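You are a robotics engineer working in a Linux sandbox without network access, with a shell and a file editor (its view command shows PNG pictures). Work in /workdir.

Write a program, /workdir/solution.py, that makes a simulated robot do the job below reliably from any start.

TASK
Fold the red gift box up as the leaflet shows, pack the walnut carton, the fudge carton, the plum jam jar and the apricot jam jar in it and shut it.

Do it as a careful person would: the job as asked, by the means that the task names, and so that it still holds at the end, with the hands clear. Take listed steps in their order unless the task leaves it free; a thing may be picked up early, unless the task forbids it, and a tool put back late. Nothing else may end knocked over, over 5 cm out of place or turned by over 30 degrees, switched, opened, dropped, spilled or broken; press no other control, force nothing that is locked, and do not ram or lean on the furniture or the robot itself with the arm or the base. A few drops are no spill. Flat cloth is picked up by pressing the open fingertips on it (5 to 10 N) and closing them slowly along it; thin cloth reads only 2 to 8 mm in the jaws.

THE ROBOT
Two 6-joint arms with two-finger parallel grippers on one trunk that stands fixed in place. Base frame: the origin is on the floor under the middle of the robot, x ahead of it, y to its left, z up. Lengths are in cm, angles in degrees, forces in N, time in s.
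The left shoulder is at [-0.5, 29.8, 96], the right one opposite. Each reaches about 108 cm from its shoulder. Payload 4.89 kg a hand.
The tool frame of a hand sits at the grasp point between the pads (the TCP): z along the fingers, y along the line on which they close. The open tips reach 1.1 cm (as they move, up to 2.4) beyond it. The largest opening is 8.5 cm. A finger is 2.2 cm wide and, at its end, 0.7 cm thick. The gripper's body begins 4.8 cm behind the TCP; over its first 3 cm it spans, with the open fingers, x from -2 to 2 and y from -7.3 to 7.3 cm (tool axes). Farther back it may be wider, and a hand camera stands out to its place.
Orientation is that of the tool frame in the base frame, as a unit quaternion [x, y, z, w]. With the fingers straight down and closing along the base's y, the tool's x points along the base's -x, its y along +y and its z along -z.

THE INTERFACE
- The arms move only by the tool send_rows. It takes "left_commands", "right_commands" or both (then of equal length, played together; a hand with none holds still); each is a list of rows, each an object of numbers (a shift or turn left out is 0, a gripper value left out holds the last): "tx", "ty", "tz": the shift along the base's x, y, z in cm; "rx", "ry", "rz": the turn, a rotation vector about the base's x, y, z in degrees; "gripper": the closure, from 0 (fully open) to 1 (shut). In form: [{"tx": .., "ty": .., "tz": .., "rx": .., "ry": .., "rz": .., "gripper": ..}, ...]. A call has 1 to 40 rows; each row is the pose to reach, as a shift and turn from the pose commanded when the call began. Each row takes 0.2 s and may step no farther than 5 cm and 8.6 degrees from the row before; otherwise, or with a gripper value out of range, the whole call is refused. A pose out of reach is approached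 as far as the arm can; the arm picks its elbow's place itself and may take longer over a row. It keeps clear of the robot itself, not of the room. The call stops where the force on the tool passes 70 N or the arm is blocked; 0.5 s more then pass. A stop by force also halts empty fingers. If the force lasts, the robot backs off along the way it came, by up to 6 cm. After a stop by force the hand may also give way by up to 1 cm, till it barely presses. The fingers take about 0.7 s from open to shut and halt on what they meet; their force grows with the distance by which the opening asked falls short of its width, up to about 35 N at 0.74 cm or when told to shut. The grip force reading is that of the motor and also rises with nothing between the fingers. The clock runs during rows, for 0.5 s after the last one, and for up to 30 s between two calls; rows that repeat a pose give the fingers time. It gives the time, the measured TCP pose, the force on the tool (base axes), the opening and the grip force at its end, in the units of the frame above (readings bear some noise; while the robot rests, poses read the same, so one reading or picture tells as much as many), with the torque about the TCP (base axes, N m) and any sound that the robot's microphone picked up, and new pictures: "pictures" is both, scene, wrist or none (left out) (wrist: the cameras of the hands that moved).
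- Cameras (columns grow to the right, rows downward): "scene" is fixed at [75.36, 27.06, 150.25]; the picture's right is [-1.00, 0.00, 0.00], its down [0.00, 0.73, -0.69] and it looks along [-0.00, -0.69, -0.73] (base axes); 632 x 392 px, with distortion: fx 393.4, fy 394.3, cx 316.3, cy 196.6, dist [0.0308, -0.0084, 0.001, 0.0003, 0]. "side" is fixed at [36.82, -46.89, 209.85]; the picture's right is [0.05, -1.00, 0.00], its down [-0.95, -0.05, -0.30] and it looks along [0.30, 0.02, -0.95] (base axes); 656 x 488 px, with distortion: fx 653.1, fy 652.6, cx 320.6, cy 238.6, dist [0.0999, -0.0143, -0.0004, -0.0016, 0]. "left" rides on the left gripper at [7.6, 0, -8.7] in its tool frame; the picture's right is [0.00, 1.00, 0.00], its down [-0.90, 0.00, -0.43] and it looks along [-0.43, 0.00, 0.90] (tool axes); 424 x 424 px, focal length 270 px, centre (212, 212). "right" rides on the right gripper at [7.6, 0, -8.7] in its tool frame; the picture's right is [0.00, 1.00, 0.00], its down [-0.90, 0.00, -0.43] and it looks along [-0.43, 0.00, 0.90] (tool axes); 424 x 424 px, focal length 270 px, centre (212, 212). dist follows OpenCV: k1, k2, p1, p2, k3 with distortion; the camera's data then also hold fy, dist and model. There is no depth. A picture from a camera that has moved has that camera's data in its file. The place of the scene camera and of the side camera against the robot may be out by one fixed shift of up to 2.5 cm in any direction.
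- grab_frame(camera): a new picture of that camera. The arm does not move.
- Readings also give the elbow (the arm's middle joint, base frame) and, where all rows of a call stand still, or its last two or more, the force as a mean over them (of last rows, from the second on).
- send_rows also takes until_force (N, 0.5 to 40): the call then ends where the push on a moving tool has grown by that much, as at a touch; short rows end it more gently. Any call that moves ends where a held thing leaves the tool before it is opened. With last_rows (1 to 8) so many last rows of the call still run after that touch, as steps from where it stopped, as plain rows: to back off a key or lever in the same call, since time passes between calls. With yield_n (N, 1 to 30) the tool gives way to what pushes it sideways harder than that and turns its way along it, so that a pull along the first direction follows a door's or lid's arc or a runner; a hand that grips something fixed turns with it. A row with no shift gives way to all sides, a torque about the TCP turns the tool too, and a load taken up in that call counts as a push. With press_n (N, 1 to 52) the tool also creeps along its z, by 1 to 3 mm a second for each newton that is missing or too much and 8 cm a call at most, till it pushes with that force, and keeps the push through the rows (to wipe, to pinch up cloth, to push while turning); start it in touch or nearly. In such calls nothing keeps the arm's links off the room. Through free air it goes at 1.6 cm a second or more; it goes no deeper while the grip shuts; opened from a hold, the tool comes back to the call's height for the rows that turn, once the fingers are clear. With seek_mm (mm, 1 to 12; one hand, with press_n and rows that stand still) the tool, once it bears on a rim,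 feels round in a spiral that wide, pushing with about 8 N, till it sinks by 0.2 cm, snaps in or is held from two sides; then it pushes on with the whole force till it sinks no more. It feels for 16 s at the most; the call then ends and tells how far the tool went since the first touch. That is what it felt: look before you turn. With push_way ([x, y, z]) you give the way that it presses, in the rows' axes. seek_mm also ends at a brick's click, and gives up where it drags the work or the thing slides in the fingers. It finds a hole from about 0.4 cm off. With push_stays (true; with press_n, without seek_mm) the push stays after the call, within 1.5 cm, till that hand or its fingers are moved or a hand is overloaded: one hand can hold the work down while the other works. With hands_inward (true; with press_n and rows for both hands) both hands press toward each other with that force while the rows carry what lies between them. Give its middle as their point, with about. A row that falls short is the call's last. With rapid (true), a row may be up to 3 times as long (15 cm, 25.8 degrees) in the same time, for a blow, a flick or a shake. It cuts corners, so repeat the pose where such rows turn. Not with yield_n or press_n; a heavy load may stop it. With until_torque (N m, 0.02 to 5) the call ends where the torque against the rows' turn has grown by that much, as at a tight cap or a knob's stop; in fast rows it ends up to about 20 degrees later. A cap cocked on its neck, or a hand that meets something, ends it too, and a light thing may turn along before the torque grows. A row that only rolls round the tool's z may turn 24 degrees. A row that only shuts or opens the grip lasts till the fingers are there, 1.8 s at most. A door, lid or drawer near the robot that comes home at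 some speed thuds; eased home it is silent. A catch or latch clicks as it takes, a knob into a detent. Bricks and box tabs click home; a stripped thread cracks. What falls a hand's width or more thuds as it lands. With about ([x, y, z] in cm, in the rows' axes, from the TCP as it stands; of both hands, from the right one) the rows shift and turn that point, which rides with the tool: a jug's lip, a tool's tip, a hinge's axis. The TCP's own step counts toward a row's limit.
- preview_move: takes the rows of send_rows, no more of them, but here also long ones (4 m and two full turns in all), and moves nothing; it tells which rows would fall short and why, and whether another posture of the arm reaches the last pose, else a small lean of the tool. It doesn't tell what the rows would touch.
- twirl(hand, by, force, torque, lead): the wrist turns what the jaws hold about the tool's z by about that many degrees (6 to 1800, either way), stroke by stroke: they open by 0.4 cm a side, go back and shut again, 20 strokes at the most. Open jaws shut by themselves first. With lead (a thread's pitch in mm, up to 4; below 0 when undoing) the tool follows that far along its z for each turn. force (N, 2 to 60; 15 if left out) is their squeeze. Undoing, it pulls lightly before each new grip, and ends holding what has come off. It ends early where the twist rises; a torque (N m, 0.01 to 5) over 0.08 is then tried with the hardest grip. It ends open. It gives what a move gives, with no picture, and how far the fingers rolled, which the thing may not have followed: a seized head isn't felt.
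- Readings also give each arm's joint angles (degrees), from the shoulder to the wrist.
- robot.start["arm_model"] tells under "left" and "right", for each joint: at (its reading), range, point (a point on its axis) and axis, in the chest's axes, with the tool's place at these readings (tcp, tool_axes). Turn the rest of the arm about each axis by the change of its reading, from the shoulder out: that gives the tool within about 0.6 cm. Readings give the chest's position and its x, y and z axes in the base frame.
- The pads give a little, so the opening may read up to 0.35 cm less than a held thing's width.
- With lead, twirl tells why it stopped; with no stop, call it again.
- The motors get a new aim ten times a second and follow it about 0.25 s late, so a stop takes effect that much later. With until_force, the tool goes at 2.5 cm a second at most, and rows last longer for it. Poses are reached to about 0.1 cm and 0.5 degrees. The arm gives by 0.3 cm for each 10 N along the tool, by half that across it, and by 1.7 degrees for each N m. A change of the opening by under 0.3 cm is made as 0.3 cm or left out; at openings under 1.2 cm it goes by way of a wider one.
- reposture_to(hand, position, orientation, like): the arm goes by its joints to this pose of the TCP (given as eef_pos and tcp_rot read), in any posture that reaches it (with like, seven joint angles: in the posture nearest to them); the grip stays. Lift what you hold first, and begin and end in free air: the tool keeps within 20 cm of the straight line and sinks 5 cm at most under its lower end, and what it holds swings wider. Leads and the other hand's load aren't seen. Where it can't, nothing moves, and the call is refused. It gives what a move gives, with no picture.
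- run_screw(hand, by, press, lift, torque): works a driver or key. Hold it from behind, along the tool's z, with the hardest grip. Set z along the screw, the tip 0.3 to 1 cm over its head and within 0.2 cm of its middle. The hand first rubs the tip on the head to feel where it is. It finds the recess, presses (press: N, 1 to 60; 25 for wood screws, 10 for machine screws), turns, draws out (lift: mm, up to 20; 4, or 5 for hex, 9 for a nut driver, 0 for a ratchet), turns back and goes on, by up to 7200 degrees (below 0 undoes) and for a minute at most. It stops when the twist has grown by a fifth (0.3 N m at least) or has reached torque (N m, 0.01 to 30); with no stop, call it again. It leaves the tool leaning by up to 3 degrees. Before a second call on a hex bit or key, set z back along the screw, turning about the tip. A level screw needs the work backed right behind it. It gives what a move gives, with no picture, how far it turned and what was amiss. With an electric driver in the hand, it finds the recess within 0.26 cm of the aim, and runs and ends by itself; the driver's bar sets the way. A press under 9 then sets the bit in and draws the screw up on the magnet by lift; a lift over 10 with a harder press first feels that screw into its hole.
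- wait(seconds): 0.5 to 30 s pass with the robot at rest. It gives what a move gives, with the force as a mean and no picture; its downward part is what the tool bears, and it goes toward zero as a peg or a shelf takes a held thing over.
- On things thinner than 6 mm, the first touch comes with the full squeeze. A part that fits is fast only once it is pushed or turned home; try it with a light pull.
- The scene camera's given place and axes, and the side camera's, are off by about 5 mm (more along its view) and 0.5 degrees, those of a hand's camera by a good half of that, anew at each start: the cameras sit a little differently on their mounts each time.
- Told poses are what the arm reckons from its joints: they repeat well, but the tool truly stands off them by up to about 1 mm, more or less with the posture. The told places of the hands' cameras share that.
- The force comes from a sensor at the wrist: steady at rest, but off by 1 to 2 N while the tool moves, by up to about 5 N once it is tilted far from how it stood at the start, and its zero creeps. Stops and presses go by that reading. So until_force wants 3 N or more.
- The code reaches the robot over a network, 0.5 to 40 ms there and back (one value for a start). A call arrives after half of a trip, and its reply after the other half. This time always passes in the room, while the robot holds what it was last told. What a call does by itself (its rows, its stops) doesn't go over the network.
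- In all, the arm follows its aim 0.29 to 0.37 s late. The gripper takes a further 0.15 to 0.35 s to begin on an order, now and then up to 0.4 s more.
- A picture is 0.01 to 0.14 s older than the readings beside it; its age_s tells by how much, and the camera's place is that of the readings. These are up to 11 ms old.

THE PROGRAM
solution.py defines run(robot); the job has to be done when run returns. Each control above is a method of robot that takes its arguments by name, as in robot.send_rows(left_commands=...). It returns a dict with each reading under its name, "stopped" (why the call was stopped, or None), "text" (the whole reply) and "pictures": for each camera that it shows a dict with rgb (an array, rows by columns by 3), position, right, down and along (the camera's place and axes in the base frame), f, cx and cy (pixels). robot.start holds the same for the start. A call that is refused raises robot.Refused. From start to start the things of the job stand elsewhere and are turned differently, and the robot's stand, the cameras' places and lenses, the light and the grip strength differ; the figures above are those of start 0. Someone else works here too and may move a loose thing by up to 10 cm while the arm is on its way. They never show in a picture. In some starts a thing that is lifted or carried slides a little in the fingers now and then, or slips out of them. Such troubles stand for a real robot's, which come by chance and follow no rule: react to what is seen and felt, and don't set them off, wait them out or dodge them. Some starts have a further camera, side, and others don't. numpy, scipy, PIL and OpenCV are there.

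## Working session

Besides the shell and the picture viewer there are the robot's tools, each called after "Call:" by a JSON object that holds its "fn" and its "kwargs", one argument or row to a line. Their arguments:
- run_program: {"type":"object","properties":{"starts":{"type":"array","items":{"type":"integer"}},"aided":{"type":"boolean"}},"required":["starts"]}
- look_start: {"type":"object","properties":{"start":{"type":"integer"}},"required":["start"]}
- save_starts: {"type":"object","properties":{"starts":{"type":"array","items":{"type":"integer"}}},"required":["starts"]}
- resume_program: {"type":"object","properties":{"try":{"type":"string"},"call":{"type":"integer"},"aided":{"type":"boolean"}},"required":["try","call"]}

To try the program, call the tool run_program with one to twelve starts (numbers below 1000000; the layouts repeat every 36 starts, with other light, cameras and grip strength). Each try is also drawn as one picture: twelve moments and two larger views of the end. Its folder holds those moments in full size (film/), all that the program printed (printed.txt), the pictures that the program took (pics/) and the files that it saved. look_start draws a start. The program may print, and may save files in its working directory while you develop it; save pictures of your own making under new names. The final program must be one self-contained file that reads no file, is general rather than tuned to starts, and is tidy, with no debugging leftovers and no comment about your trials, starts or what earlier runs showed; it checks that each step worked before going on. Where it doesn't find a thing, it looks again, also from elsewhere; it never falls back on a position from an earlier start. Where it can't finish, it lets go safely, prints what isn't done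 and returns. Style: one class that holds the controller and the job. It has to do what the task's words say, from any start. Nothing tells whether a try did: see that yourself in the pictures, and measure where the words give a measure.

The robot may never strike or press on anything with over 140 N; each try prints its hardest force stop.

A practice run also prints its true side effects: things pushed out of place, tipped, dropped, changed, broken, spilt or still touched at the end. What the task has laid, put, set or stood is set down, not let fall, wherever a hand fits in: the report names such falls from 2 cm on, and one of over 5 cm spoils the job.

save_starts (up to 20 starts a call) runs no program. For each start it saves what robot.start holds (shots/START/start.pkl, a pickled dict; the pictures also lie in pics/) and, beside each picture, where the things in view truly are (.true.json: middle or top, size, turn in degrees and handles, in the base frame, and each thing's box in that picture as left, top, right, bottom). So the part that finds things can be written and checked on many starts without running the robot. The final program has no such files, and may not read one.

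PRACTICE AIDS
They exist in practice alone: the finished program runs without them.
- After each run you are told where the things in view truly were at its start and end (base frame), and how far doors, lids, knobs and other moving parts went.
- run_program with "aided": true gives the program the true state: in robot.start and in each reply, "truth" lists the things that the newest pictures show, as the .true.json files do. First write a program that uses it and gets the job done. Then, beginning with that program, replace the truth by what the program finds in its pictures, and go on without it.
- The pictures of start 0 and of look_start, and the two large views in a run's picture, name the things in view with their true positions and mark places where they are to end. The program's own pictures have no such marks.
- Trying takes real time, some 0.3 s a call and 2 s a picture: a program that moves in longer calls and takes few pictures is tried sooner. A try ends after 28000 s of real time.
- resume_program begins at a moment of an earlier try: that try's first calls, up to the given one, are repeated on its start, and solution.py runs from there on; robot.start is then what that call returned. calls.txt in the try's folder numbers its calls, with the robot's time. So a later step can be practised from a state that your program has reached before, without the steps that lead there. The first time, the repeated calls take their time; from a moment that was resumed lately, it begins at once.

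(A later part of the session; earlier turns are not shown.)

```bash
cd /workdir; cat src/c_vision.py; cat src/z_debug.py; cat dev/faults2.py
```

```text
    # ------------------------------------------------------------ model of the box

    def placements(self, box):
        """Rotation and shift that take each panel from the flat blank to the base frame."""
        level = turn(Z, box['yaw'])
        tipped = level @ turn(Y, box['tip'])
        placed = {'bottom': (tipped, vec(box['x'], box['y'], TABLE + HALF) + (level - tipped) @ vec(6.15, 0, 0))}
        for name in FLAPS:
            parent, crease, (du, dv), _ = PANELS[name]
            axes, shift = placed[parent]
            fold, pivot = turn(vec(dv, -du, 0), box[name]), vec(*crease, 0)
            placed[name] = axes @ fold, shift + axes @ (pivot - fold @ pivot)
        return placed

    def on_panel(self, name, u, v, angles):
        """A point of a panel and the panel's axes, with some creases at other angles."""
        axes, shift = self.placements({**self.box, **angles})[name]
        return shift + axes @ vec(u, v, 0), axes

    def box_axes(self):
        return turn(Z, self.box['yaw'])

    def at(self, u, v, w):
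        return vec(self.box['x'], self.box['y'], TABLE) + self.box_axes() @ vec(u, v, w)

    # ------------------------------------------------------------ pictures

    def make_view(self, hand, picture):
        """A wrist picture, balanced on its grey parts and split into red, dark and the rest."""
        rgb = np.asarray(picture['rgb'], np.float32)
        high, low = rgb.max(2), rgb.min(2)
        grey = (high - low < 0.25 * high) & (low > 70) & (high < 245)
        if grey.sum() > 500:
            cast = np.median(rgb[grey] / rgb[grey].mean(1, keepdims=True), 0)
            rgb = rgb / cast.astype(np.float32)
        soft = cv2.GaussianBlur(rgb, (0, 0), 0.8)
        hue, saturation, value = cv2.split(cv2.cvtColor(soft, cv2.COLOR_RGB2HSV))
        saturation[saturation * value < 12] = 0
        red = (saturation > 0.33) & ((hue < 13) | (hue > 340))
        return dict(
            hand=hand, hue=hue, saturation=saturation, red=red, blind=(value < 45) & ~red,
            redness=soft[..., 0] - np.maximum(soft[..., 1], soft[..., 2]),
            position=vec(*picture['position']), f=picture['f'], centre=vec(picture['cx'], picture['cy']) - 0.5,
            axes=np.column_stack([picture['right'], picture['down'], picture['along']]))

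    def look(self, sights):
        """Takes the hands' cameras to {hand: (place, point to look at, roll)} and returns their views."""
        targets = {}
        for hand, (eye, target, roll) in sights.items():
            axes = tool_axes(vec(*target) - eye, turn(Z, roll) @ Y) @ turn(Z, 90) @ CAMERA_AXES.T
            targets[hand] = (eye - axes @ CAMERA_AT, axes, OPEN)
            self.rise(hand, 22)
        self.reach(targets)
        return [self.snap(hand) for hand in sights]

    def snap(self, hand):
        return self.make_view(hand, self.robot.grab_frame(camera=hand)['pictures'][hand])

    def camera(self, view, mounts=None):
        """Place and axes of a view's camera, corrected for how it sits on its mount."""
        mount = (mounts or self.mounts)[view['hand']]
        return view['position'] + view['axes'] @ mount[:3], view['axes'] @ cv2.Rodrigues(np.radians(mount[3:]))[0]

    def project(self, view, points, mounts=None):
        position, axes = self.camera(view, mounts)
        local = (points - position) @ axes
        return view['centre'] + view['f'] * local[..., :2] / np.maximum(local[..., 2:], 1.0)

    def unproject(self, view, pixels, height):
        """Where the rays through some pixels meet a level plane over the table."""
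        position, axes = self.camera(view)
        flat = (np.atleast_2d(pixels) - view['centre']) / view['f']
        rays = np.column_stack([flat, np.ones(len(flat))]) @ axes.T
        return position + rays * (TABLE + height - position[2]) / np.minimum(rays[:, 2:], -0.05)

    # ------------------------------------------------------------ finding the box

    def silhouette(self, view, placed, scale=1.0):
        mask = np.zeros([int(n * scale) for n in view['red'].shape], np.uint8)
        outlines = [shift + np.array(PANELS[name][3]) @ axes[:, :2].T for name, (axes, shift) in placed.items()]
        pixels = (self.project(view, np.vstack(outlines)) + 0.5) * scale - 0.5
        for corners in np.split(pixels, np.cumsum([len(o) for o in outlines])[:-1]):
            cv2.fillConvexPoly(mask, np.round(corners * 8).astype(np.int32), 1, shift=3)
        return mask

    def mismatch(self, views, box):
        """Share of the seen area where the model and the red in the pictures disagree."""
        placed, wrong, total = self.placements(box), 0, 1
        for view in views:
            model = self.silhouette(view, placed, 0.5).astype(bool)
            red, seen = view['red'][::2, ::2], ~view['blind'][::2, ::2]
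            wrong += np.count_nonzero((model ^ red) & seen)
            total += np.count_nonzero(red)
        return wrong / total

    def rough_place(self, views, box):
        """Slides and turns the model till it covers the red best."""
        best = self.mismatch(views, box)
        for step in (4, 2, 1, 0.5):
            for _ in range(8):
                trials = [{**box, key: box[key] + sign * step * (3 if key == 'yaw' else 1)}
                          for key in PLACE for sign in (1, -1)]
                scores = [self.mismatch(views, trial) for trial in trials]
                if min(scores) >= best:
                    break
                best, box = min(scores), trials[int(np.argmin(scores))]
        return box

    def rough_angles(self, views, box, flaps):
        """Tries each flap over its whole range; without clear evidence it keeps its angle."""
        for name in flaps:
            angles = [box[name]] + list(range(0, 105, 8))
            scores = [self.mismatch(views, {**box, name: a}) + 2e-5 * abs(a - box[name]) for a in angles]
            box = {**box, name: angles[int(np.argmin(scores))]}
        return box

    def edge_points(self, view, box, reach):
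        """Points on the model's outline with their normals, the red edges found there, and how many show."""
        placed = self.placements(box)
        eye, mask = self.camera(view)[0], self.silhouette(view, placed)
        names, points, tangents = [], [], []
        for name, (axes, shift) in placed.items():
            corners = np.column_stack([PANELS[name][3], np.zeros(len(PANELS[name][3]))])
            local_eye = (eye - shift) @ axes
            for a, b in zip(corners, np.roll(corners, -1, 0)):
                outward = np.cross(b - a, Z)
                outward *= np.sign(outward @ (a - corners.mean(0)))
                face = np.sign(local_eye[2]) * (-1 if outward @ (local_eye - a) > 0 else 1)
                count = int(np.linalg.norm(b - a) / 0.6)
                for k in range(1, count):
                    names.append(name)
                    points.append(a + (b - a) * k / count + Z * face * HALF)
                    tangents.append(unit(b - a))
        names, points = np.array(names), np.array(points)
        pixels = self.project(view, self.carry_points(placed, names, points))
        along = self.project(view, self.carry_points(placed, names, points + 0.1 * np.array(tangents))) - pixels
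        normals = along[:, ::-1] * (1, -1) / (np.linalg.norm(along, axis=1, keepdims=True) + 1e-9)

        def sample(image, offsets):
            grid = (pixels[:, None] + normals[:, None] * np.asarray(offsets)[:, None]).astype(np.float32)
            return cv2.remap(image.astype(np.float32), grid[..., 0], grid[..., 1], cv2.INTER_LINEAR,
                             borderMode=cv2.BORDER_CONSTANT, borderValue=math.nan)

        normals *= np.where(sample(mask, [3]) > 0.5, -1, 1)
        usable = (sample(mask, [-3.5])[:, 0] > 0.5) & (sample(mask, [2, 3.5, 5]).max(1) < 0.5)
        showing = np.count_nonzero(usable & (sample(view['blind'], [-3, 3]).max(1) < 0.5))
        offsets = np.arange(-reach - 2.5, reach + 2.6, 0.5)
        redness, red, blind = (sample(view[key], offsets) for key in ('redness', 'red', 'blind'))
        drop = np.nan_to_num(redness[:, 3:-7] - redness[:, 7:-3])
        valid = (red[:, :-10] > 0.5) & (red[:, 10:] < 0.5) & (blind[:, 10:] < 0.5)
        best = np.argmax(valid * drop / (1 + (offsets[5:-5] / reach) ** 2), 1)
        rows = np.arange(len(best))
        usable &= valid[rows, best] & (drop[rows, best] > 8)
        inside, outside = redness[rows, best], redness[rows, best + 10]
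        window = redness[rows[:, None], best[:, None] + np.arange(11)]
        share = np.clip((window - outside[:, None]) / np.maximum(inside - outside, 1)[:, None], 0, 1)
        found = offsets[best] + 0.5 * (share.sum(1) - 0.5)
        usable &= np.isfinite(found)
        return names[usable], points[usable], normals[usable], (pixels + normals * found[:, None])[usable], showing

    def carry_points(self, placed, names, points):
        carried = np.empty_like(points)
        for name, (axes, shift) in placed.items():
            chosen = names == name
            carried[chosen] = shift + points[chosen] @ axes.T
        return carried

    def fine_fit(self, views, box, flaps, calibrate=False):
        """Fits place, crease angles and, if asked, the cameras' mounts to the red edges.

        Also gives the share of the outline that agrees, in the view where it is least."""
        keys = PLACE + list(flaps)
        hands = HANDS if calibrate else ()
        prior = np.concatenate([[box[key] for key in keys]] + [np.zeros(6) for _ in hands])
        slack = np.concatenate([[5, 5, 15], np.full(len(flaps), 4.0)] + [[0.1] * 3 + [0.1] * 3 for _ in hands])
        state = np.concatenate([prior[:len(keys)]] + [self.mounts[hand] for hand in hands])

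        def unpack(x):
            return {**box, **dict(zip(keys, x))}, {**self.mounts, **dict(zip(hands, x[len(keys):].reshape(-1, 6)))}

        def errors(x):
            trial, mounts = unpack(x)
            placed = self.placements(trial)
            return np.concatenate([
                ((self.project(view, self.carry_points(placed, names, points), mounts) - found) * normals).sum(1)
                for view, (names, points, normals, found, _) in zip(views, edges)])

        for reach, tolerance in ((12, 4), (8, 2), (5, 1), (3, 0.6), (3, 0.6)):
            edges = [self.edge_points(view, unpack(state)[0], reach) for view in views]
            for _ in range(2):
                error = errors(state)
                slope = np.column_stack([(errors(state + 0.01 * e) - error) / 0.01 for e in np.eye(len(state))])
                weighted = slope.T / (1 + (error / tolerance) ** 2)
                state = state - np.linalg.solve(weighted @ slope + np.diag(slack ** -2.0),
                                                weighted @ error + (state - prior) / slack ** 2)
            self.mounts = unpack(state)[1]
        close = np.split(np.abs(errors(state)) < 2, np.cumsum([len(edge[0]) for edge in edges])[:-1])
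        return unpack(state)[0], min((hits.sum() + 1) / (edge[4] + 10) for hits, edge in zip(close, edges))

    def first_guess(self, views):
        """The flat blank, from the middle of the largest red patch and a sweep through all turns."""
        patches = []
        for view in views:
            count, labels, stats, middles = cv2.connectedComponentsWithStats(view['red'].astype(np.uint8))
            patches += [(stats[k, cv2.CC_STAT_AREA], self.unproject(view, middles[k], 0)[0]) for k in range(1, count)]
        if not patches:
            return None
        middle = max(patches, key=lambda patch: patch[0])[1]
        guesses = []
        for yaw in range(-180, 180, 30):
            x, y = middle[:2] - 5 * heading(yaw)
            guesses.append(self.rough_place(views, dict.fromkeys(FLAPS, 0.0) | dict(x=x, y=y, yaw=yaw, tip=0)))
        return min(guesses, key=lambda guess: self.mismatch(views, guess))

    def survey(self):
        """Finds the blank and the goods, and how the two cameras sit on their mounts."""
        for lift in (0, 3, 6):
            self.stand_by(RIGHT)
            views = self.look({LEFT: (vec(66, -8, 113 + lift), (82, -26, TABLE), 0)})
            self.stand_by(LEFT)
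            for eye, target, roll in SURVEY:
                views += self.look({RIGHT: (vec(*eye) + lift * Z, target, roll)})
            self.mounts = {hand: np.zeros(6) for hand in HANDS}
            guess = self.first_guess(views[-1:]) or self.first_guess(views)
            if guess:
                self.box, agreement = self.fine_fit(views, self.rough_place(views, guess), [], calibrate=True)
                if agreement > 0.7:
                    for name in GOODS:
                        if not self.spot(name, views[1:]):
                            self.search(name)
                    return
        raise RuntimeError('the flat box is not to be seen')

    def inspect(self, expected=None, eyes=None):
        """Looks at the box and brings its model up to date; expected holds the flaps that were worked on.

        A blank that doesn't fit may have tipped over its back crease, onto the lid."""
        expected, eyes = expected or {}, eyes or (LID_EYES if self.locked else BLANK_EYES)
        loose = [name for name in FLAPS if name not in self.locked]
        for attempt, offset in enumerate((vec(0, 0, 0), vec(-4, 2, 4), vec(3, -2, 6))):
            middle, target = np.clip(self.at(0, 0, 0), *IN_SIGHT), self.at(6, 0, 6 if self.locked else 0)
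            views = self.look({hand: (middle + eye + offset * (1, SIDE[hand], 1), target + 0.15 * eye[1] * Y, 0)
                               for hand, eye in eyes.items()})
            for stance in [{'tip': 0}] + [{'tip': 42, 'back wall': 42, 'lid': 0}] * (not self.locked):
                box = {**self.box, **expected, **self.locked, **stance}
                for flaps in (expected, loose if attempt else expected):
                    box = self.rough_place(views, self.rough_angles(views, box, flaps))
                box, agreement = self.fine_fit(views, box, loose + ['tip'] * bool(box['tip']))
                if agreement > 0.62:
                    self.box = box
                    return views
        raise RuntimeError('the box does not look as it should')

    # ------------------------------------------------------------ finding the goods

    def patches(self, view, name):
        """Outlines of the whole patches that have the colour of one of the goods."""
        (low, high), saturations = GOODS[name][:2]
        for least in saturations:
            mask = ((view['saturation'] > least) & (view['hue'] > low) & (view['hue'] < high)).astype(np.uint8)
            mask = cv2.morphologyEx(mask, cv2.MORPH_CLOSE, np.ones((3, 3), np.uint8))
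            mask = cv2.morphologyEx(mask, cv2.MORPH_OPEN, np.ones((5, 5) if 'jar' in name else (3, 3), np.uint8))
            for contour in cv2.findContours(mask, cv2.RETR_EXTERNAL, cv2.CHAIN_APPROX_NONE)[0]:
                if cv2.contourArea(cv2.convexHull(contour)) > 150 and 1 < contour.min() and contour.max() < len(mask) - 2:
                    yield contour[:, 0].astype(float)

    def find_in_view(self, view, name, floor):
        """Fits a carton's or jar's shape to each patch of its colour: [(misfit, (x, y, yaw))], best first."""
        size, lower = GOODS[name][2:]
        ways = np.array([heading(a) for a in range(0, 360, 15)])
        ring = ways if 'jar' in name else np.array([(1, 1), (1, -1), (-1, -1), (-1, 1)])
        shape = np.array([(*(p * size[:2] / 2), floor + h) for p in ring for h in (lower, size[2])])
        fits = []
        for pixels in self.patches(view, name):
            support = (pixels @ ways.T).max(0)

            def errors(x):
                corners = self.project(view, shape @ turn(Z, x[2]).T + vec(x[0], x[1], TABLE))
                return np.append((corners @ ways.T).max(0) + x[3] - support, 2 * x[3])

            x, y, _ = self.unproject(view, pixels.mean(0), floor + (lower + size[2]) / 2)[0]
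            fit = min((least_squares(errors, [x, y, yaw, 0], max_nfev=15) for yaw in (-60, 0, 60)), key=lambda f: f.cost)
            x, y, yaw, _ = fit.x
            misfit = np.sqrt(np.mean(fit.fun ** 2)) * np.linalg.norm(vec(x, y, TABLE) - view['position']) / view['f']
            if y < 18 and ('jar' in name or self.shows_label(view, vec(x, y, TABLE + floor + size[2]))):
                fits.append((misfit, vec(x, y, (yaw + 90) % 180 - 90 if 'carton' in name else 0)))
        return sorted(fits, key=lambda fit: fit[0])

    def shows_label(self, view, top):
        column, row = np.round(self.project(view, top)).astype(int)
        patch = np.s_[max(row - 4, 0):row + 5, max(column - 4, 0):column + 5]
        return np.count_nonzero((view['saturation'][patch] < 0.3) & ~view['blind'][patch]) > 50

    def spot(self, name, views, floor=0.0):
        """Notes where one of the goods lies if a view shows it."""
        fits = [fit for view in views for fit in self.find_in_view(view, name, floor) if fit[0] < 0.32]
        if fits:
            self.goods[name] = min(fits, key=lambda fit: fit[0])[1]
        return bool(fits)

    def search(self, name):
        """Looks for one of the goods round the place where it was last seen, then all over the table."""
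        sights = list(SURVEY) + [((60, -62, 112), (76, -70, TABLE), 0), ((66, -8, 112), (78, 0, TABLE), 20)]
        if name in self.goods:
            sights.sort(key=lambda sight: np.linalg.norm(self.goods[name][:2] - sight[1][:2]))
        for eye, target, roll in sights:
            if self.spot(name, self.look({RIGHT: (vec(*eye), target, roll)})):
                return
        raise RuntimeError(f'the {name} is not to be seen')


import pickle, sys, time, traceback
np.set_printoptions(suppress=True, precision=2, linewidth=200)
_AB = lambda n: 'lid' if n == 'lid' else ''.join(w[0] for w in n.replace('wall top', 'rim').replace('lid wing', 'wing').replace('tuck flap','tuck').split())


class Spy:
    def __init__(s, r):
        s._r = r; s.start = r.start; s.Refused = r.Refused; s.n = 0; s.t = 0; s.truth = {}; s.fresh = {}; s.f = open('log.txt', 'w'); s.plan = {}; s.step = None; s.rng = np.random.default_rng()
    def log(s, *a):
        print(f'#{s.n} {s.t:.0f}s', *a, file=s.f, flush=True)
    def peek(s, tag='', cams=('scene', 'side')):
        s.fresh = {}
        for c in cams:
            if c in s.start['pictures'] or c in HANDS or c == 'scene': s.grab_frame(camera=c)
        b = s.fresh.get('red gift box') or s.fresh.get('red gift box inside')
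        s.log('PEEK', tag, (b['centre'], b['yaw'] + 90, b.get('tilt')) if b else '', *[f"{_AB(n[13:])}={t['now']:.1f}" for n, t in sorted(s.fresh.items()) if n.startswith('red') and 'now' in t])
    def __getattr__(s, n):
        def f(**k):
            hit = False
            if n == 'send_rows' and s.plan.get(s.step) is not None:
                s.plan[s.step] -= 1
                if s.plan[s.step] <= 0:
                    s.plan.pop(s.step); hit = True; rows = [v for a, v in k.items() if 'commands' in a]
                    cut = int(s.rng.integers(1, len(rows[0]) + 1)); s.log('INJECT', s.step, cut, 'of', len(rows[0])); print('inject', s.step, f'#{s.n + 1}', cut, len(rows[0]))
                    k = {a: (v[:cut] if 'commands' in a else v) for a, v in k.items()}
            o = getattr(s._r, n)(**k)
            if hit: o = {**o, 'stopped': 'injected stop'}
            s.n += 1; s.t = o.get('time', s.t)
            for t in o.get('truth', []) or []:
                s.truth[t['name']] = s.fresh[t['name']] = t
            if n in ('send_rows', 'wait'):
                ex = [l for l in o['text'].split('\n') if l.strip() and not re.match(r'(stops so far|time|left_|right_|chest|left joints|right joints|stopped)', l)]
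                hs = [h for h in HANDS if h + '_commands' in k]
                opt = {a: b for a, b in k.items() if 'commands' not in a and a != 'push_way'}
                s.log('  .', opt or '', *[f"{h[0]}[{len(k[h+'_commands'])}] {vec(*o[h+'_eef_pos'])} F{vec(*o[h+'_contact_force']).round(1)} g{o[h+'_finger_gap']}" for h in hs],
                      *[f"({h[0]}F{vec(*o[h+'_contact_force']).round(0)})" for h in HANDS if h not in hs and np.linalg.norm(o[h+'_contact_force']) > 8],
                      'STOP ' + o['stopped'][:90] if o['stopped'] else '', *['TEXT ' + l[:200] for l in ex])
            if o.get('stopped') and 'left the tool' in o['stopped']: s.log('LEFT-TOOL')
            return o
        return f


def _wrap(name):
    inner = getattr(GiftBoxPacker, name)
    def f(self, *a, **k):
        r = self.robot
        if name not in ('inspect', 'spot', 'fine_fit'):
            r.log('>', name, *[x for x in a if isinstance(x, (str, int, float))])
            if name != 'pick': r.step = name + (' ' + a[0] if a and a[0] in HANDS else '')
            r.states[r.n] = pickle.dumps({x: getattr(self, x) for x in vars(self) if x not in ('robot', 'reply', 'aims')}); pickle.dump(r.states, open('states.pkl', 'wb'))
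        if name == 'inspect': r.fresh = {}; r.step = r.step if str(r.step).startswith('roll') else None
        try:
            o = inner(self, *a, **k)
        except RuntimeError as e:
            if not getattr(e, 'told', 0):
                r.log('!!', name, e); print(f'#{r.n} !!', name, *[x for x in a if isinstance(x, str)], e); e.told = 1
            raise
        if name == 'start_wings': r.step = 'shut_lid'
        if name == 'fine_fit': r.agree = o[1]; r.fit = o[0]
        if name in ('inspect', 'survey'):
            T = {_AB(n[13:]): t['now'] for n, t in r.fresh.items() if n.startswith('red') and 'now' in t}; b = r.fresh.get('red gift box')
            r.log('SEE', f'{r.agree:.2f}', vec(*[self.box[x] for x in PLACE]), (b['centre'][:2], b['yaw'] + 90) if b else '',
                  f"tip={self.box['tip']:.0f}" * bool(self.box['tip']), *[f"{_AB(n)}={self.box[n]:.0f}" + (f"/{T[_AB(n)]:.0f}" if _AB(n) in T else '') for n in FLAPS if n not in self.locked and (abs(self.box[n]) > 3 or abs(T.get(_AB(n), 0)) > 3)])
            if name == 'survey': r.log('mounts', self.mounts)
        if name == 'spot':
            t = r.truth.get(a[0]); r.log('SPOT', a[0], o and self.goods[a[0]], (t['centre'], (t['yaw'] + 180) % 180 - 90, t['tilt']) if t else '')
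        return o
    setattr(GiftBoxPacker, name, f)


for _n in ('survey inspect spot fine_fit search put_aside pick slide_blank lift_front_wall square_up lift_inner_wall fold_back_ear fold_front_ear '
           'crease_back_wall crease_outer_wall stand_walls_up roll_side lock_side put_in make_room move_tray lift_in slide_carton crease_tuck start_wings shut_lid let_go '
           'right_blank clear_work_place crease_blank make_tray pack shut close_right_side close_left_side').split() + list(globals().get('EXTRA', [])):
    if hasattr(GiftBoxPacker, _n): _wrap(_n)


def run(robot):
    r = Spy(robot); r.states = {}
    g = GiftBoxPacker(r)
    if 'RESUME' in globals():
        r.n = RESUME['call']; vars(g).update(pickle.loads(RESUME['state'])); g.box and g.box.setdefault('tip', 0); exec(RESUME['code'], {**globals(), 'g': g, 'r': r})
    else:
        if 'FAULTS' in globals():
            for group in FAULTS:
                step = list(group)[int(r.rng.integers(len(group)))]; r.plan[step] = int(r.rng.integers(group[step][0], group[step][1] + 1))
        g.run()

FAULTS = [
 {'stand_walls_up': (6, 13), 'roll_side right': (1, 6)},
 {'roll_side left': (5, 5), 'move_tray': (3, 6)},
 {'start_wings': (7, 9)},
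 {'shut_lid': (7, 11)},
]
```

```bash
cd /workdir; for s in 127 129; do echo "=== $s"; awk '/> shut( |$)/{p=1} p' runs/082_start$s/log.txt | cut -c1-210 | head -130 | tail -95; done
```

```text
=== 127
#590 1014s > shut
#591 1015s   .  l[2] [ 54.98  25.03 103.96] F[ 0.5  0.1 -1.3] g8.52 
#591 1015s > crease_tuck
#592 1016s   .  r[1] [ 73.59 -22.04 102.96] F[-0.2  0.5 -0.5] g8.52 
#593 1018s   .  r[3] [ 79.39 -24.99 102.93] F[ 0.6  0.2 -0.6] g0.0 
#594 1019s   .  r[2] [ 79.42 -24.99 102.08] F[ 0.6  0.6 -0.2] g0.0 
#595 1020s   . {'until_force': 3} r[4] [ 79.44 -24.99 101.12] F[0.3 0.4 1.2] g0.0 STOP stopped in row 4 (right hand): the force on the tool changed by as much as was asked; the 
#596 1023s   .  r[8] [ 75.97 -24.97 100.83] F[-1.4  1.8 12.2] g0.0 
#597 1025s   .  r[9] [ 72.43 -25.02  93.52] F[-3.   0.6  2.3] g0.0 
#598 1033s   . {'seconds': 7} 
#599 1034s   .  r[4] [ 72.51 -25.09 101.82] F[-0.2  0.4 -0.8] g0.0 
#600 1037s   .  l[10] [ 72.81  -2.62 100.25] F[-0.3  0.1 -1.7] g8.52 r[10] [ 62.88 -28.1  102.1 ] F[-0.5  0.6 -0.6] g8.52 
#602 1037s SEE 0.87 [ 73.08 -22.1    0.45] ([72.9, -22.0], 0.0)  t=61/62
#602 1037s > shut_lid
#602 1037s > start_wings
#603 1038s   .  l[1] [ 72.84  -2.62 101.98] F[-0.4  0.2 -1.8] g8.52 
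#604 1041s   .  l[11] [ 79.47  -5.83 101.97] F[ 0.  -1.  -1.7] g4.32 
#605 1042s   .  l[4] [79.51 -5.82 94.24] F[ 0.  -0.7 -1.9] g4.32 
#606 1045s   .  r[12] [ 79.49 -38.26 101.97] F[-0.6  1.3 -0.3] g4.28 
#607 1047s   .  r[4] [ 79.5  -38.28  94.21] F[0.3 1.  0. ] g4.28 
#608 1048s   .  l[3] [79.39 -8.45 89.93] F[-0.5 -0.4 -1.5] g4.32 r[3] [ 79.44 -35.57  90.04] F[-0.5  1.2 -0.3] g4.28 
#609 1050s   .  l[1] [79.4  -8.54 89.95] F[-0.2 -0.3 -1.7] g0.28 r[1] [ 79.43 -35.58  90.04] F[-1.   0.6 -0.2] g0.28 
#610 1055s   .  l[25] [ 74.49 -13.87  90.07] F[-0.5  1.  -0.9] g0.28 r[25] [ 74.65 -30.27  90.16] F[-3.1  2.6  0.2] g0.32 
#610 1055s INJECT start_wings 1 of 13
#611 1056s   . {'until_force': 15} l[1] [ 74.5  -13.87  90.07] F[-1.   0.4 -2.5] g0.28 r[1] [ 74.65 -30.28  90.16] F[-1.9  2.1  2. ] g0.32 STOP injected stop
#612 1059s   .  l[3] [ 72.4  -14.12  93.45] F[-0.7  1.4 -2.9] g2.6 r[3] [ 72.52 -30.1   93.49] F[-1.4  0.7 -0.6] g2.6 
#613 1062s   .  l[6] [ 72.23  -2.12 105.44] F[-0.8  0.5 -1.8] g2.6 
#614 1063s   .  r[6] [ 72.54 -42.1  105.45] F[-0.7  0.9 -1.2] g2.6 
#614 1063s !! start_wings the arm met something
#614 1063s > let_go
#615 1064s   .  r[1] [ 72.56 -42.08 105.47] F[-0.8  0.4 -0.8] g4.08 
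#616 1066s   .  r[2] [ 72.53 -42.09 106.  ] F[-0.5  0.2 -1. ] g4.08 
#617 1067s   .  r[6] [ 58.02 -54.97 103.99] F[ 0.7  0.8 -0.6] g8.52 
#618 1068s   .  l[1] [ 72.27  -2.13 105.44] F[-0.7  0.4 -1.1] g4.08 
#619 1070s   .  l[2] [ 72.28  -2.12 106.04] F[-0.2  1.4 -2.6] g4.08 
#620 1072s   .  l[10] [ 55.    24.98 103.96] F[ 1.2  0.6 -0.7] g8.52 
#621 1075s   .  l[10] [ 72.73  -2.75 100.27] F[ 0.1 -0.4 -1.1] g8.52 r[10] [ 62.8  -28.14 102.14] F[-0.4  1.  -1. ] g8.52 
#623 1075s SEE 0.83 [ 72.58 -22.32   3.44] ([72.4, -22.2], 3.0)  t=57/62 lw=46/49 rw=51/50
#624 1078s   .  l[10] [ 54.98  24.94 103.98] F[ 0.3 -0.1 -1.4] g8.52 
#624 1078s > start_wings
#625 1082s   .  l[11] [ 72.42  -8.33 102.03] F[-0.9  1.1 -3.1] g4.32 
#626 1083s   .  l[4] [72.43 -8.32 94.27] F[-1.   1.2 -2.1] g4.32 
#627 1085s   .  r[6] [ 73.63 -35.74 101.98] F[-0.8  1.5 -0.5] g4.24 
#628 1086s   .  r[4] [ 73.66 -35.75  94.15] F[-1.9  1.3 -0.1] g4.24 
#629 1088s   .  l[3] [ 74.5  -10.14  90.  ] F[-1.   1.8 -2.4] g4.32 r[3] [ 75.71 -33.85  89.96] F[-1.4  1.5 -0.3] g4.24 
#630 1089s   .  l[1] [ 74.51 -10.14  89.96] F[-0.8  1.2 -2.8] g0.32 r[1] [ 75.69 -33.83  89.96] F[-2.2  2.3 -0.2] g0.28 
#631 1092s   .  l[13] [ 73.46 -13.99  89.94] F[-1.2  0.4 -2.8] g0.28 r[13] [ 74.4  -30.36  89.99] F[-1.9  1.1 -0.6] g0.32 
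#632 1097s   . {'until_force': 15} l[13] [ 68.02 -14.3   83.06] F[-1.1  2.  -6.1] g0.28 r[13] [ 68.94 -30.67  83.18] F[-2.9  1.3  5.1] g0.32 
#633 1104s   . {'seconds': 7} 
#634 1107s   .  l[3] [ 64.11 -14.84  83.54] F[-1.1  2.4 -6. ] g2.6 r[3] [ 65.01 -30.74  83.51] F[-5.5 -0.2 -0.1] g2.6 
#635 1109s   .  l[6] [63.38 -2.84 95.54] F[-0.8  2.7 -5.7] g2.6 
#636 1111s   .  r[6] [ 65.76 -42.75  95.5 ] F[-4.2  0.1 -0.7] g2.6 
#637 1112s   .  l[1] [63.38 -2.87 96.04] F[-2.3  2.3 -5.9] g2.6 
#638 1113s   .  r[1] [ 65.77 -42.72  96.01] F[-4.3 -0.4 -0.5] g2.6 
#639 1116s   .  l[12] [ 72.24  -2.88 100.3 ] F[-0.1 -0.4 -0.9] g8.52 r[12] [ 62.29 -28.28 102.12] F[-0.8  0.6 -0.7] g8.52 
#641 1116s SEE 0.89 [ 72.56 -22.36   2.69] ([72.5, -22.3], 3.0)  lid=27/25 t=60/61 lw=84/82 rw=98/82
#642 1119s   .  l[11] [70.88 -8.88 96.02] F[-0.8  0.7 -1.5] g7.0 
#643 1120s   .  l[4] [70.89 -8.89 87.51] F[-1.  -0.6 -0.4] g7.0 
#644 1122s   .  l[4] [ 71.03 -11.49  82.66] F[ 0.2  0.4 -1.4] g7.0 
#645 1124s   . {'press_n': 40, 'push_stays': True} l[7] [ 71.14 -11.53  82.06] F[-5.4  0.8 39.1] g7.32 
#646 1128s   .  r[13] [ 71.12 -22.45 101.02] F[ 0.2  0.5 -0.4] g8.52 (lF[-6.  1. 39.]) 
#647 1130s   .  r[5] [ 71.09 -22.41  90.69] F[ 0.2 -0.1 -0.4] g8.52 (lF[-5.  1. 39.]) 
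#648 1135s   . {'until_force': 20} r[26] [ 66.83 -22.64  87.48] F[ 2.9 -0.2  0.8] g8.52 (lF[-6.  2. 39.]) 
#649 1140s   . {'until_force': 20} r[18] [ 68.29 -22.61  88.39] F[-0.1  0.4  0.1] g5.68 (lF[-6.  2. 39.]) 
#650 1144s   . {'until_force': 20} r[17] [ 68.09 -22.62  87.22] F[-5.   1.   2.4] g3.88 (lF[-6.  2. 39.]) 
#651 1145s   . {'until_force': 20} r[4] [ 66.98 -22.67  85.  ] F[-4.   0.2  2.7] g4.0 (lF[-6.  1. 39.]) 
#651 1145s INJECT shut_lid 7 of 14
#652 1147s   . {'until_force': 20} r[7] [ 67.04 -22.67  85.59] F[-1.2  1.1 -0.9] g4.96 (lF[-6.  2. 39.]) STOP injected stop
#652 1147s !! shut_lid the arm met something
#652 1147s > let_go
#653 1149s   .  r[1] [ 67.07 -22.67  85.57] F[-1.2  1.4 -0.8] g6.44 (lF[-6.  1. 39.]) 
#654 1150s   .  r[2] [ 67.07 -22.66  86.16] F[-1.1  0.9 -0.8] g6.44 (lF[-6.  2. 39.]) 
#655 1151s   .  r[4] [ 67.04 -22.64 102.04] F[-1.2  0.9 -1.1] g6.44 (lF[-5.  1. 39.]) 
#656 1154s   .  r[13] [ 57.98 -54.94 104.  ] F[ 0.7  0.7 -0.5] g8.52 (lF[-6.  1. 39.]) 
#657 1160s   .  l[1] [ 71.17 -11.67  81.32] F[-1.3 -2.9 25.3] g8.8 
#658 1161s   .  l[2] [ 71.07 -11.51  81.32] F[ 1.1 -2.3  8.9] g8.76 
#659 1162s   .  l[6] [ 71.03 -11.36  88.58] F[ 0.6 -0.2 -0.9] g8.52 STOP stopped in row 3 (left hand): the held thing left the tool; the commanded pose is now the 
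#659 1162s LEFT-TOOL
#660 1163s   .  l[4] [ 71.06 -11.5  101.99] F[ 0.1 -0.6 -1.5] g8.52 
#661 1167s   .  l[13] [ 54.96  24.94 103.96] F[ 1.1  0.  -1.4] g8.52 
#662 1170s   .  l[10] [ 72.2   -2.9  100.26] F[-0.5 -0.4 -1.7] g8.52 r[10] [ 62.25 -28.26 102.08] F[-0.7  0.7 -0.7] g8.52 
#664 1170s SEE 0.85 [ 72.6  -22.4    2.62] ([72.5, -22.3], 2.0)  lid=107/64 t=77/104 lw=85/88 rw=98/88
#665 1173s   .  l[10] [ 54.91  24.99 103.98] F[ 0.7  0.5 -0.6] g8.52 
#666 1174s   .  l[2] [ 54.94  24.98 103.97] F[ 0.7  0.6 -0.7] g8.52 
#667 1176s   .  r[8] [ 57.96 -54.91 103.98] F[ 0.   0.6 -0.8] g8.52 
=== 129
#566 995s   .  l[2] [ 67.07  -1.9  100.94] F[-0.5 -2.7 -0.2] g4.09 
#567 996s   .  l[1] [ 67.05  -1.93 102.02] F[ 0.3 -3.2 -0.7] g4.09 
#568 998s   .  l[9] [ 54.92  24.92 104.02] F[-1.  -0.9 -0.1] g8.51 
#569 1001s   .  l[10] [ 72.79  -2.49 100.26] F[-0.7 -0.1 -0.6] g8.51 r[10] [ 62.79 -27.82 102.07] F[-0.5  0.5  1.2] g8.51 
#571 1001s SEE 0.90 [ 72.46 -21.91  -0.02] ([72.2, -21.9], 0.0)  lid=13/11 t=59/62 lw=53/53 rw=55/53
#572 1004s   .  l[10] [ 55.    24.88 104.02] F[ 0.3 -0.7  0.8] g8.51 
#573 1005s   .  l[3] [ 55.02  24.98 104.01] F[0.  0.1 0.8] g8.51 
#574 1006s   .  l[2] [ 55.02  24.99 104.01] F[ 0.4 -0.2 -0.5] g8.51 
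#574 1006s > start_wings
#575 1009s   .  l[11] [ 68.38 -11.44 102.  ] F[ 0.3 -3.7 -1.2] g4.32 
#576 1011s   .  l[5] [ 68.34 -11.41  92.17] F[ 1.  -3.2 -0.2] g4.32 
#577 1012s   .  r[5] [ 68.31 -32.37 102.01] F[-0.3  1.   2.2] g4.29 
#578 1014s   .  r[5] [ 68.29 -32.35  92.16] F[-0.7  0.8  2. ] g4.29 
#579 1015s   .  r[3] [ 68.29 -32.35  92.18] F[-0.5  1.   2.1] g4.29 
#580 1016s   .  r[2] [ 68.43 -32.47  92.19] F[-0.8  0.8  1.9] g4.29 
#581 1018s   .  l[3] [ 71.88 -12.06  88.98] F[-0.9 -2.2  5.4] g4.32 r[3] [ 71.95 -31.82  88.69] F[-0.3  0.9  2.5] g4.29 
#582 1020s   .  l[1] [ 71.87 -12.05  88.67] F[ 1.  -2.9 -0.8] g0.0 r[1] [ 71.92 -31.8   88.77] F[0.2 0.9 3. ] g0.33 
#583 1022s   .  l[3] [ 69.12 -11.49  91.39] F[ 1.3 -4.1 -0.6] g2.61 r[3] [ 69.17 -32.33  91.43] F[0.4 1.2 1.5] g2.61 
#584 1023s   .  l[6] [ 69.11   0.53 103.5 ] F[-0.5 -3.2 -0.5] g2.61 
#585 1025s   .  r[6] [ 69.21 -44.3  103.53] F[-0.6  1.2  1.2] g2.61 
#585 1025s !! start_wings a wing is not between the fingers
#585 1025s > let_go
#586 1026s   .  r[1] [ 69.18 -44.31 103.45] F[-0.1  0.9  1.2] g4.09 
#587 1027s   .  r[2] [ 69.28 -44.31 104.05] F[0.  0.7 1.8] g4.09 
#588 1029s   .  r[6] [ 57.96 -55.05 104.05] F[-0.8  0.  -0.5] g8.51 
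#589 1030s   .  l[1] [ 69.14   0.51 103.47] F[ 0.4 -3.4 -1.2] g4.09 
#590 1031s   .  l[2] [ 69.11   0.49 104.09] F[ 0.9 -3.1 -0.9] g4.09 
#591 1034s   .  l[9] [ 54.98  25.02 103.98] F[0.3 0.1 0.4] g8.51 
#592 1036s   .  l[10] [ 72.15  -2.5  100.24] F[-0.3 -0.6 -0.3] g8.51 r[10] [ 62.13 -27.97 102.11] F[-0.1  0.5  0.6] g8.51 
#594 1036s SEE 0.90 [ 75.38 -21.6   -3.92] ([75.2, -21.5], -4.0)  lid=12/11 t=59/62 lw=32/53 rw=55/53
#595 1040s   .  l[10] [ 55.03  25.03 103.97] F[-0.7 -0.6  0.9] g8.51 
#595 1040s > start_wings
#596 1042s   .  l[11] [ 72.27 -10.85 101.97] F[ 0.7 -2.2  0.2] g4.32 
#597 1044s   .  l[5] [ 72.26 -10.82  92.31] F[ 1. -3.  0.] g4.32 
#598 1046s   .  r[5] [ 70.78 -31.85 102.  ] F[0.  1.  1.8] g4.32 
#599 1047s   .  r[5] [ 70.78 -31.88  92.4 ] F[-0.6  0.7  2.2] g4.32 
#600 1048s   .  l[3] [ 75.65 -11.71  88.99] F[-1.3 -2.9  3.8] g4.36 r[3] [ 74.29 -31.43  88.83] F[-0.5  1.4  1.4] g4.32 
#601 1050s   .  l[1] [ 75.65 -11.76  88.75] F[ 0.5 -2.6  0.8] g0.0 r[1] [ 74.29 -31.43  88.87] F[0.6 1.  3.2] g0.33 
#602 1052s   .  l[3] [ 72.92 -10.97  91.61] F[ 0.8 -3.6 -0.6] g2.61 r[3] [ 71.45 -31.79  91.67] F[0.2 1.  1.7] g2.61 
#603 1054s   .  l[6] [ 73.78   0.98 103.67] F[ 1.1 -2.8 -0.4] g2.61 
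#604 1055s   .  r[6] [ 70.64 -43.78 103.68] F[0.2 0.7 1.2] g2.61 
#604 1055s !! start_wings a wing is not between the fingers
#604 1055s > let_go
#605 1057s   .  r[1] [ 70.64 -43.77 103.7 ] F[0.1 0.9 1.1] g4.09 
#606 1058s   .  r[2] [ 70.63 -43.77 104.31] F[0.  1.1 0.5] g4.09 
#607 1060s   .  r[6] [ 57.93 -55.02 103.99] F[ 0.8  1.1 -0.8] g8.51 
#608 1061s   .  l[1] [ 73.77   0.94 103.68] F[ 0.6 -3.3 -0.5] g4.09 
#609 1062s   .  l[2] [ 73.77   0.95 104.21] F[ 0.3 -1.7 -0.6] g4.09 
#610 1064s   .  l[9] [ 54.97  25.   104.09] F[1.1 0.  0.7] g8.51 
#611 1067s   .  l[10] [ 73.9   -2.22 100.6 ] F[ 0.2  0.  -0.6] g8.51 r[10] [ 63.84 -27.8  102.28] F[0.  0.2 0.7] g8.51 
#613 1067s SEE 0.94 [ 77.43 -21.2  -10.75] ([77.2, -21.1], -11.0)  lid=12/11 t=60/62 lw=53/53 rw=55/53
#614 1070s   .  l[10] [ 54.98  24.95 104.09] F[-0.2 -0.7  0.2] g8.51 
#614 1070s > start_wings
#615 1073s   .  l[12] [ 75.58 -10.16 102.06] F[ 0.5 -1.7 -0.7] g4.22 
#616 1075s   .  l[5] [ 75.64 -10.16  92.39] F[ 1.6 -2.5 -0.8] g4.22 
#617 1076s   .  r[5] [ 71.65 -30.87 102.02] F[0.  1.2 1.7] g4.29 
#618 1078s   .  r[5] [ 71.68 -30.87  92.34] F[-0.2  1.   1.6] g4.29 
#619 1079s   .  l[3] [ 78.84 -11.42  89.12] F[-1.2 -1.4  4.7] g4.29 r[3] [ 75.1  -30.89  89.08] F[-3.5  0.5  7. ] g4.32 
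#620 1082s   .  l[1] [ 78.93 -11.41  88.88] F[ 1.  -3.8 -0.3] g0.0 r[1] [ 75.19 -30.86  88.84] F[0.2 1.2 1.9] g0.0 
#621 1084s   .  l[3] [ 76.27 -10.46  91.78] F[ 0.7 -3.2 -0.3] g2.61 r[3] [ 72.28 -30.89  91.69] F[0.5 1.3 2.3] g2.61 
#622 1085s   .  l[6] [ 78.5    1.39 103.74] F[ 0.5 -2.1 -0.4] g2.61 
#623 1087s   .  r[6] [ 70.12 -42.66 103.64] F[1.  1.1 0.8] g2.61 
#623 1087s !! start_wings a wing is not between the fingers
#623 1087s > let_go
#624 1088s   .  l[1] [ 78.5    1.37 103.74] F[ 1.4 -2.1 -0.7] g4.09 
#625 1089s   .  l[2] [ 78.49   1.38 104.37] F[ 0.1 -2.  -0.4] g4.09 
#626 1092s   .  l[10] [ 55.03  24.96 104.03] F[-0.4 -0.5  0.7] g8.51 
#627 1093s   .  r[1] [ 70.12 -42.67 103.63] F[-0.3  0.7  1.3] g4.09 
#628 1094s   .  r[2] [ 70.12 -42.75 104.22] F[-0.4  0.6  1.1] g4.09 
#629 1096s   .  r[6] [ 57.97 -54.94 103.98] F[-0.3  1.3  0.1] g8.51 
#630 1099s   .  l[10] [ 74.34  -1.78 100.99] F[-0.5 -0.2 -0.4] g8.51 r[10] [ 64.05 -27.6  102.61] F[0.1 0.9 1. ] g8.51 
#632 1099s SEE 0.91 [ 81.29 -22.    -9.03] ([81.1, -21.9], -9.0)  lid=8/8 t=104/61 lw=53/53 rw=56/53
#633 1102s   .  l[10] [ 55.01  24.93 104.02] F[ 0.3 -0.2  0.7] g8.51 
#633 1102s !! shut_lid could not fold the wings in: a wing is not between the fingers
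#633 1102s > let_go
#634 1103s   .  l[1] [ 55.04  24.96 103.99] F[-0.1 -0.5  0.5] g8.51 
#635 1104s   .  l[2] [ 55.03  24.99 104.61] F[-0.8 -0.3 -0.1] g8.51 
#636 1105s   .  l[2] [ 55.03  24.98 104.02] F[-0.6 -0.6  0.9] g8.51 
#637 1106s   .  r[1] [ 64.08 -27.59 102.67] F[0.5 0.4 0.8] g8.51 
#638 1106s   .  r[2] [ 64.08 -27.51 103.32] F[-0.3  0.7  0.4] g8.51 
#639 1109s   .  r[9] [ 57.99 -55.06 103.95] F[ 1.3  0.4 -0.4] g8.51 
#640 1112s   .  l[10] [ 75.05  -2.35 101.51] F[-0.2 -0.8 -0.4] g8.51 r[10] [ 64.39 -28.55 103.24] F[-0.5  1.3  1.6] g8.51 
#642 1112s SEE 0.95 [ 81.25 -22.02  -9.08] ([81.1, -21.9], -9.0)  lid=9/8 t=59/61 lw=53/53 rw=55/53
#643 1115s   .  l[10] [ 55.05  24.95 104.02] F[-0.1 -0.5  0.7] g8.51 
#643 1115s > shut_lid
#643 1115s > start_wings
#644 1118s   .  l[12] [ 81.47  -8.73 101.95] F[ 0.1 -2.4 -0.1] g4.22 
#645 1119s   .  l[4] [81.53 -8.71 93.08] F[-0.2 -2.3 -0.4] g4.22 
#646 1121s   .  r[5] [ 77.23 -34.62 101.94] F[-0.9  0.7  1.8] g4.22 
#647 1122s   .  r[4] [ 77.2  -34.61  93.1 ] F[-0.2  1.   2.4] g4.22 
#648 1123s   .  l[3] [ 83.98 -10.79  89.29] F[ 0.  -1.6 -0.7] g4.22 r[3] [ 80.22 -33.55  89.26] F[0.1 0.7 1.2] g4.22 
#649 1125s   .  l[1] [ 84.   -10.76  89.27] F[ 0.6 -2.5 -0.6] g0.26 r[1] [ 80.21 -33.54  89.26] F[-0.4  1.3  1.2] g0.26 
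#650 1128s   .  l[13] [ 82.59 -13.92  89.13] F[ 0.1 -1.9 -0.6] g0.26 r[13] [ 79.91 -30.16  89.09] F[0.5 0.2 1.6] g0.26 
#651 1132s   . {'until_force': 15} l[13] [ 78.84 -13.34  84.4 ] F[ 1.1 -3.8 -1.4] g0.26 r[13] [ 76.23 -29.6   84.23] F[0.1 0.3 3. ] g0.26 STOP stopped in row 13 (left hand): the arm was blocked (forearm on some
#652 1133s   .  l[3] [ 75.11 -13.01  85.4 ] F[ 1.7 -3.7 -1.1] g2.61 r[3] [ 72.47 -28.79  85.03] F[0.2 1.3 2.2] g2.61  TEXT the left forearm leant on something, up to 16 N TEXT hardest press of base, trunk or ar
```

```bash
cd /workdir; for d in runs/06[38]_* runs/073_* runs/08[0-2]_*; do [ -f $d/log.txt ] && (echo -n "$d "; grep -E "'press_n': 12" $d/log.txt | tail -1 | cut -c1-140); done; echo; awk '/> shut_lid/{p=1} p' runs/068_start212/log.txt | cut -c1-210 | tail -32
```

```text
runs/063_start200 #540 990s   . {'press_n': 12} r[35] [ 66.   -21.98  80.65] F[-1.2 -1.4 12.3] g7.21 (lF[-6.  3. 39.]) 
runs/063_start201 #554 976s   . {'press_n': 12} r[35] [ 66.07 -21.97  80.62] F[-0.5  1.  12. ] g7.22 (lF[-5.  0. 38.]) 
runs/063_start202 runs/063_start203 #510 948s   . {'press_n': 12} r[35] [ 66.18 -21.91  80.58] F[-1.1 -2.9 11.6] g7.28 (lF[-2.  2. 40.]) 
runs/063_start204 #512 953s   . {'press_n': 12} r[35] [ 65.97 -21.91  80.59] F[-0.5 -0.6 11. ] g7.18 (lF[-4.  2. 38.]) 
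runs/063_start205 #522 979s   . {'press_n': 12} r[35] [ 65.86 -21.98  80.64] F[-2.  -1.1 12.6] g7.07 (lF[-6.  0. 39.]) 
runs/063_start206 #543 956s   . {'press_n': 12} r[35] [ 66.26 -21.87  80.64] F[-2.3 -0.6 12. ] g7.12 (lF[-6.  4. 38.]) 
runs/063_start207 runs/063_start208 #547 981s   . {'press_n': 12} r[35] [ 65.8  -22.03  80.58] F[-2.9 -0.5 12.1] g7.28 (lF[-4.  0. 38.]) 
runs/063_start209 #522 979s   . {'press_n': 12} r[35] [ 65.97 -21.84  80.6 ] F[-0.9  0.  11.9] g7.2 (lF[-3.  0. 38.]) 
runs/063_start210 #534 949s   . {'press_n': 12} r[35] [ 66.15 -21.93  80.64] F[-3.3 -0.1 11.7] g7.16 (lF[-4.  2. 39.]) 
runs/063_start211 #540 966s   . {'press_n': 12} r[35] [ 66.09 -21.92  80.53] F[-2.3 -1.1 11.3] g7.2 (lF[-5.  2. 39.]) 
runs/068_start202 #529 990s   . {'press_n': 12} r[35] [ 66.   -22.21  80.62] F[-0.8 -1.  11.6] g7.17 (lF[-6.  2. 38.]) 
runs/068_start207 #560 1010s   . {'press_n': 12} r[35] [ 66.18 -22.08  80.53] F[-3.  -1.  11.8] g7.2 (lF[-6.  2. 39.]) 
runs/068_start212 #544 964s   . {'press_n': 12} r[35] [ 66.32 -22.21  80.47] F[ 0.1 -1.7 11.7] g7.28 (lF[-6.  2. 39.]) 
runs/068_start213 #577 1044s   . {'press_n': 12} r[35] [ 65.98 -22.14  80.56] F[-0.3 -1.6 11.7] g7.24 (lF[-6. -1. 38.]) 
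runs/068_start214 #517 942s   . {'press_n': 12} r[35] [ 66.16 -22.    80.73] F[-1.6 -1.5 11.5] g7.13 (lF[-5.  1. 40.]) 
runs/068_start215 #521 983s   . {'press_n': 12} r[35] [ 66.04 -22.22  80.51] F[-2.2 -1.2 11.9] g7.17 (lF[-4.  2. 38.]) 
runs/068_start216 #510 959s   . {'press_n': 12} r[35] [ 66.15 -22.11  80.6 ] F[-1.3 -1.1 12.6] g7.13 (lF[-6.  3. 39.]) 
runs/068_start217 #524 939s   . {'press_n': 12} r[35] [ 65.91 -22.04  80.6 ] F[-1.7 -1.8 12.2] g7.13 (lF[-4.  2. 39.]) 
runs/073_start222 #528 992s   . {'press_n': 12} r[35] [ 65.88 -22.14  80.48] F[-2.8 -1.1 11.6] g7.31 (lF[-5.  0. 38.]) 
runs/073_start226 #510 939s   . {'press_n': 12} r[35] [ 65.8  -21.84  80.52] F[-0.9 -0.4 11.7] g7.16 (lF[-4.  1. 38.]) 
runs/073_start228 #528 957s   . {'press_n': 12} r[35] [ 66.01 -21.59  80.61] F[-1.6 -3.2 12.5] g7.21 (lF[-3.  2. 38.]) 
runs/080_start120 runs/080_start121 runs/080_start122 runs/080_start123 #685 1236s   . {'press_n': 12} r[35] [ 66.37 -22.    80.67] F[-1.2 -2.1 11.6] g7.18 (lF[-4.  0. 38.]) 
runs/080_start124 #627 1227s   . {'press_n': 12} r[35] [ 66.6  -23.4   80.65] F[-2.8 -0.8 12.1] g7.16 (lF[-5. -1. 39.]) 
runs/080_start125 runs/081_start121 runs/082_start126 #593 1129s   . {'press_n': 12} r[35] [ 65.97 -22.12  80.63] F[-0.7 -1.  11.6] g7.07 (lF[-5.  2. 38.]) 
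runs/082_start127 runs/082_start128 runs/082_start129 runs/082_start130 runs/082_start131 #671 1188s   . {'press_n': 12} r[35] [ 66.39 -22.    80.56] F[-1.7 -0.5 11.5] g7.24 (lF[-4.  1. 38.]) 

#528 918s > shut_lid
#529 921s   .  l[11] [71.94 -8.47 95.94] F[-1.5  1.5  0.3] g7.04 
#530 922s   .  l[3] [71.94 -8.47 95.96] F[-1.4  1.5 -0.1] g7.04 
#531 924s   .  l[2] [72.19 -8.51 96.04] F[-1.6  0.8  1. ] g7.04 
#532 925s   .  l[3] [72.18 -8.5  96.05] F[-1.2  0.8  0.8] g7.04 
#533 926s   .  l[2] [72.06 -8.49 95.93] F[-1.6  0.9  0.4] g7.04 
#534 927s   .  l[4] [72.   -8.48 87.45] F[-2.2  1.5  1. ] g7.04 
#535 928s   .  l[4] [ 72.08 -11.13  82.55] F[-1.4  0.8  1.3] g7.04 
#536 930s   . {'press_n': 40, 'push_stays': True} l[7] [ 72.16 -11.24  81.76] F[-8.2  1.4 37.9] g7.96 
#537 934s   .  r[12] [ 72.   -22.06 101.06] F[-0.1 -0.6  1. ] g8.51 (lF[-7.  0. 38.]) 
#538 936s   .  r[5] [ 71.97 -22.07  90.72] F[ 0.7 -0.6  0.6] g8.51 (lF[-7. -0. 38.]) 
#539 942s   . {'until_force': 20} r[26] [ 67.8  -22.17  87.55] F[ 0.8 -1.1  3.6] g8.51 (lF[-7.  1. 38.]) 
#540 946s   . {'until_force': 20} r[18] [ 69.17 -22.16  88.43] F[0.3 0.3 1.5] g5.72 (lF[-7.  1. 38.]) 
#541 950s   . {'until_force': 20} r[17] [ 68.97 -22.18  87.3 ] F[-1.6 -3.6  2.8] g3.81 (lF[-6.  2. 37.]) 
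#542 952s   . {'until_force': 20} r[4] [ 67.89 -22.17  85.07] F[ 0.3 -3.2  3.6] g3.92 (lF[-6.  3. 38.]) 
#543 956s   . {'until_force': 20} r[14] [ 66.31 -22.23  81.34] F[-0.2 -1.5  3.4] g7.08 (lF[-6.  2. 38.]) 
#544 964s   . {'press_n': 12} r[35] [ 66.32 -22.21  80.47] F[ 0.1 -1.7 11.7] g7.28 (lF[-6.  2. 39.]) 
#545 965s   .  r[2] [ 66.2  -22.3   80.83] F[ 0.9 -1.1  0.3] g7.04 (lF[-6.  2. 39.]) 
#546 966s   .  r[3] [ 66.23 -22.31  92.07] F[ 1.  -1.3  1.2] g7.04 (lF[-6.  2. 40.]) 
#547 967s   .  l[2] [ 72.24 -10.96  81.63] F[-3.6  3.4 25.5] g7.72 
#548 968s   .  l[3] [ 71.99 -10.91  87.92] F[-2.3  0.6  0.4] g6.84 STOP stopped in row 3 (left hand): the held thing left the tool; the commanded pose is now the 
#548 968s LEFT-TOOL
#549 969s   .  l[2] [ 72.26 -10.93  91.94] F[-2.   0.9  0.1] g6.84 
#550 970s   .  l[1] [ 72.27 -10.94  95.95] F[-1.3  0.4  0.5] g6.84 
#551 972s   .  r[1] [ 66.26 -22.24  95.99] F[ 0.3 -1.2  0.2] g7.04 
#552 974s   .  l[12] [ 73.08  -2.59 100.26] F[-2.2  0.5  1.6] g8.51 r[12] [ 63.19 -27.96 102.13] F[ 1.2 -0.5  1. ] g8.51 
#554 974s SEE 0.87 [ 73.46 -22.06   1.03]  lid=96 t=83 lw=84 rw=97
#555 978s   .  l[10] [ 54.98  25.04 103.98] F[-1.7  0.2 -1.4] g8.51 
#556 980s   .  r[8] [ 58.04 -54.94 103.98] F[0.7 0.  0.5] g8.51 
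```

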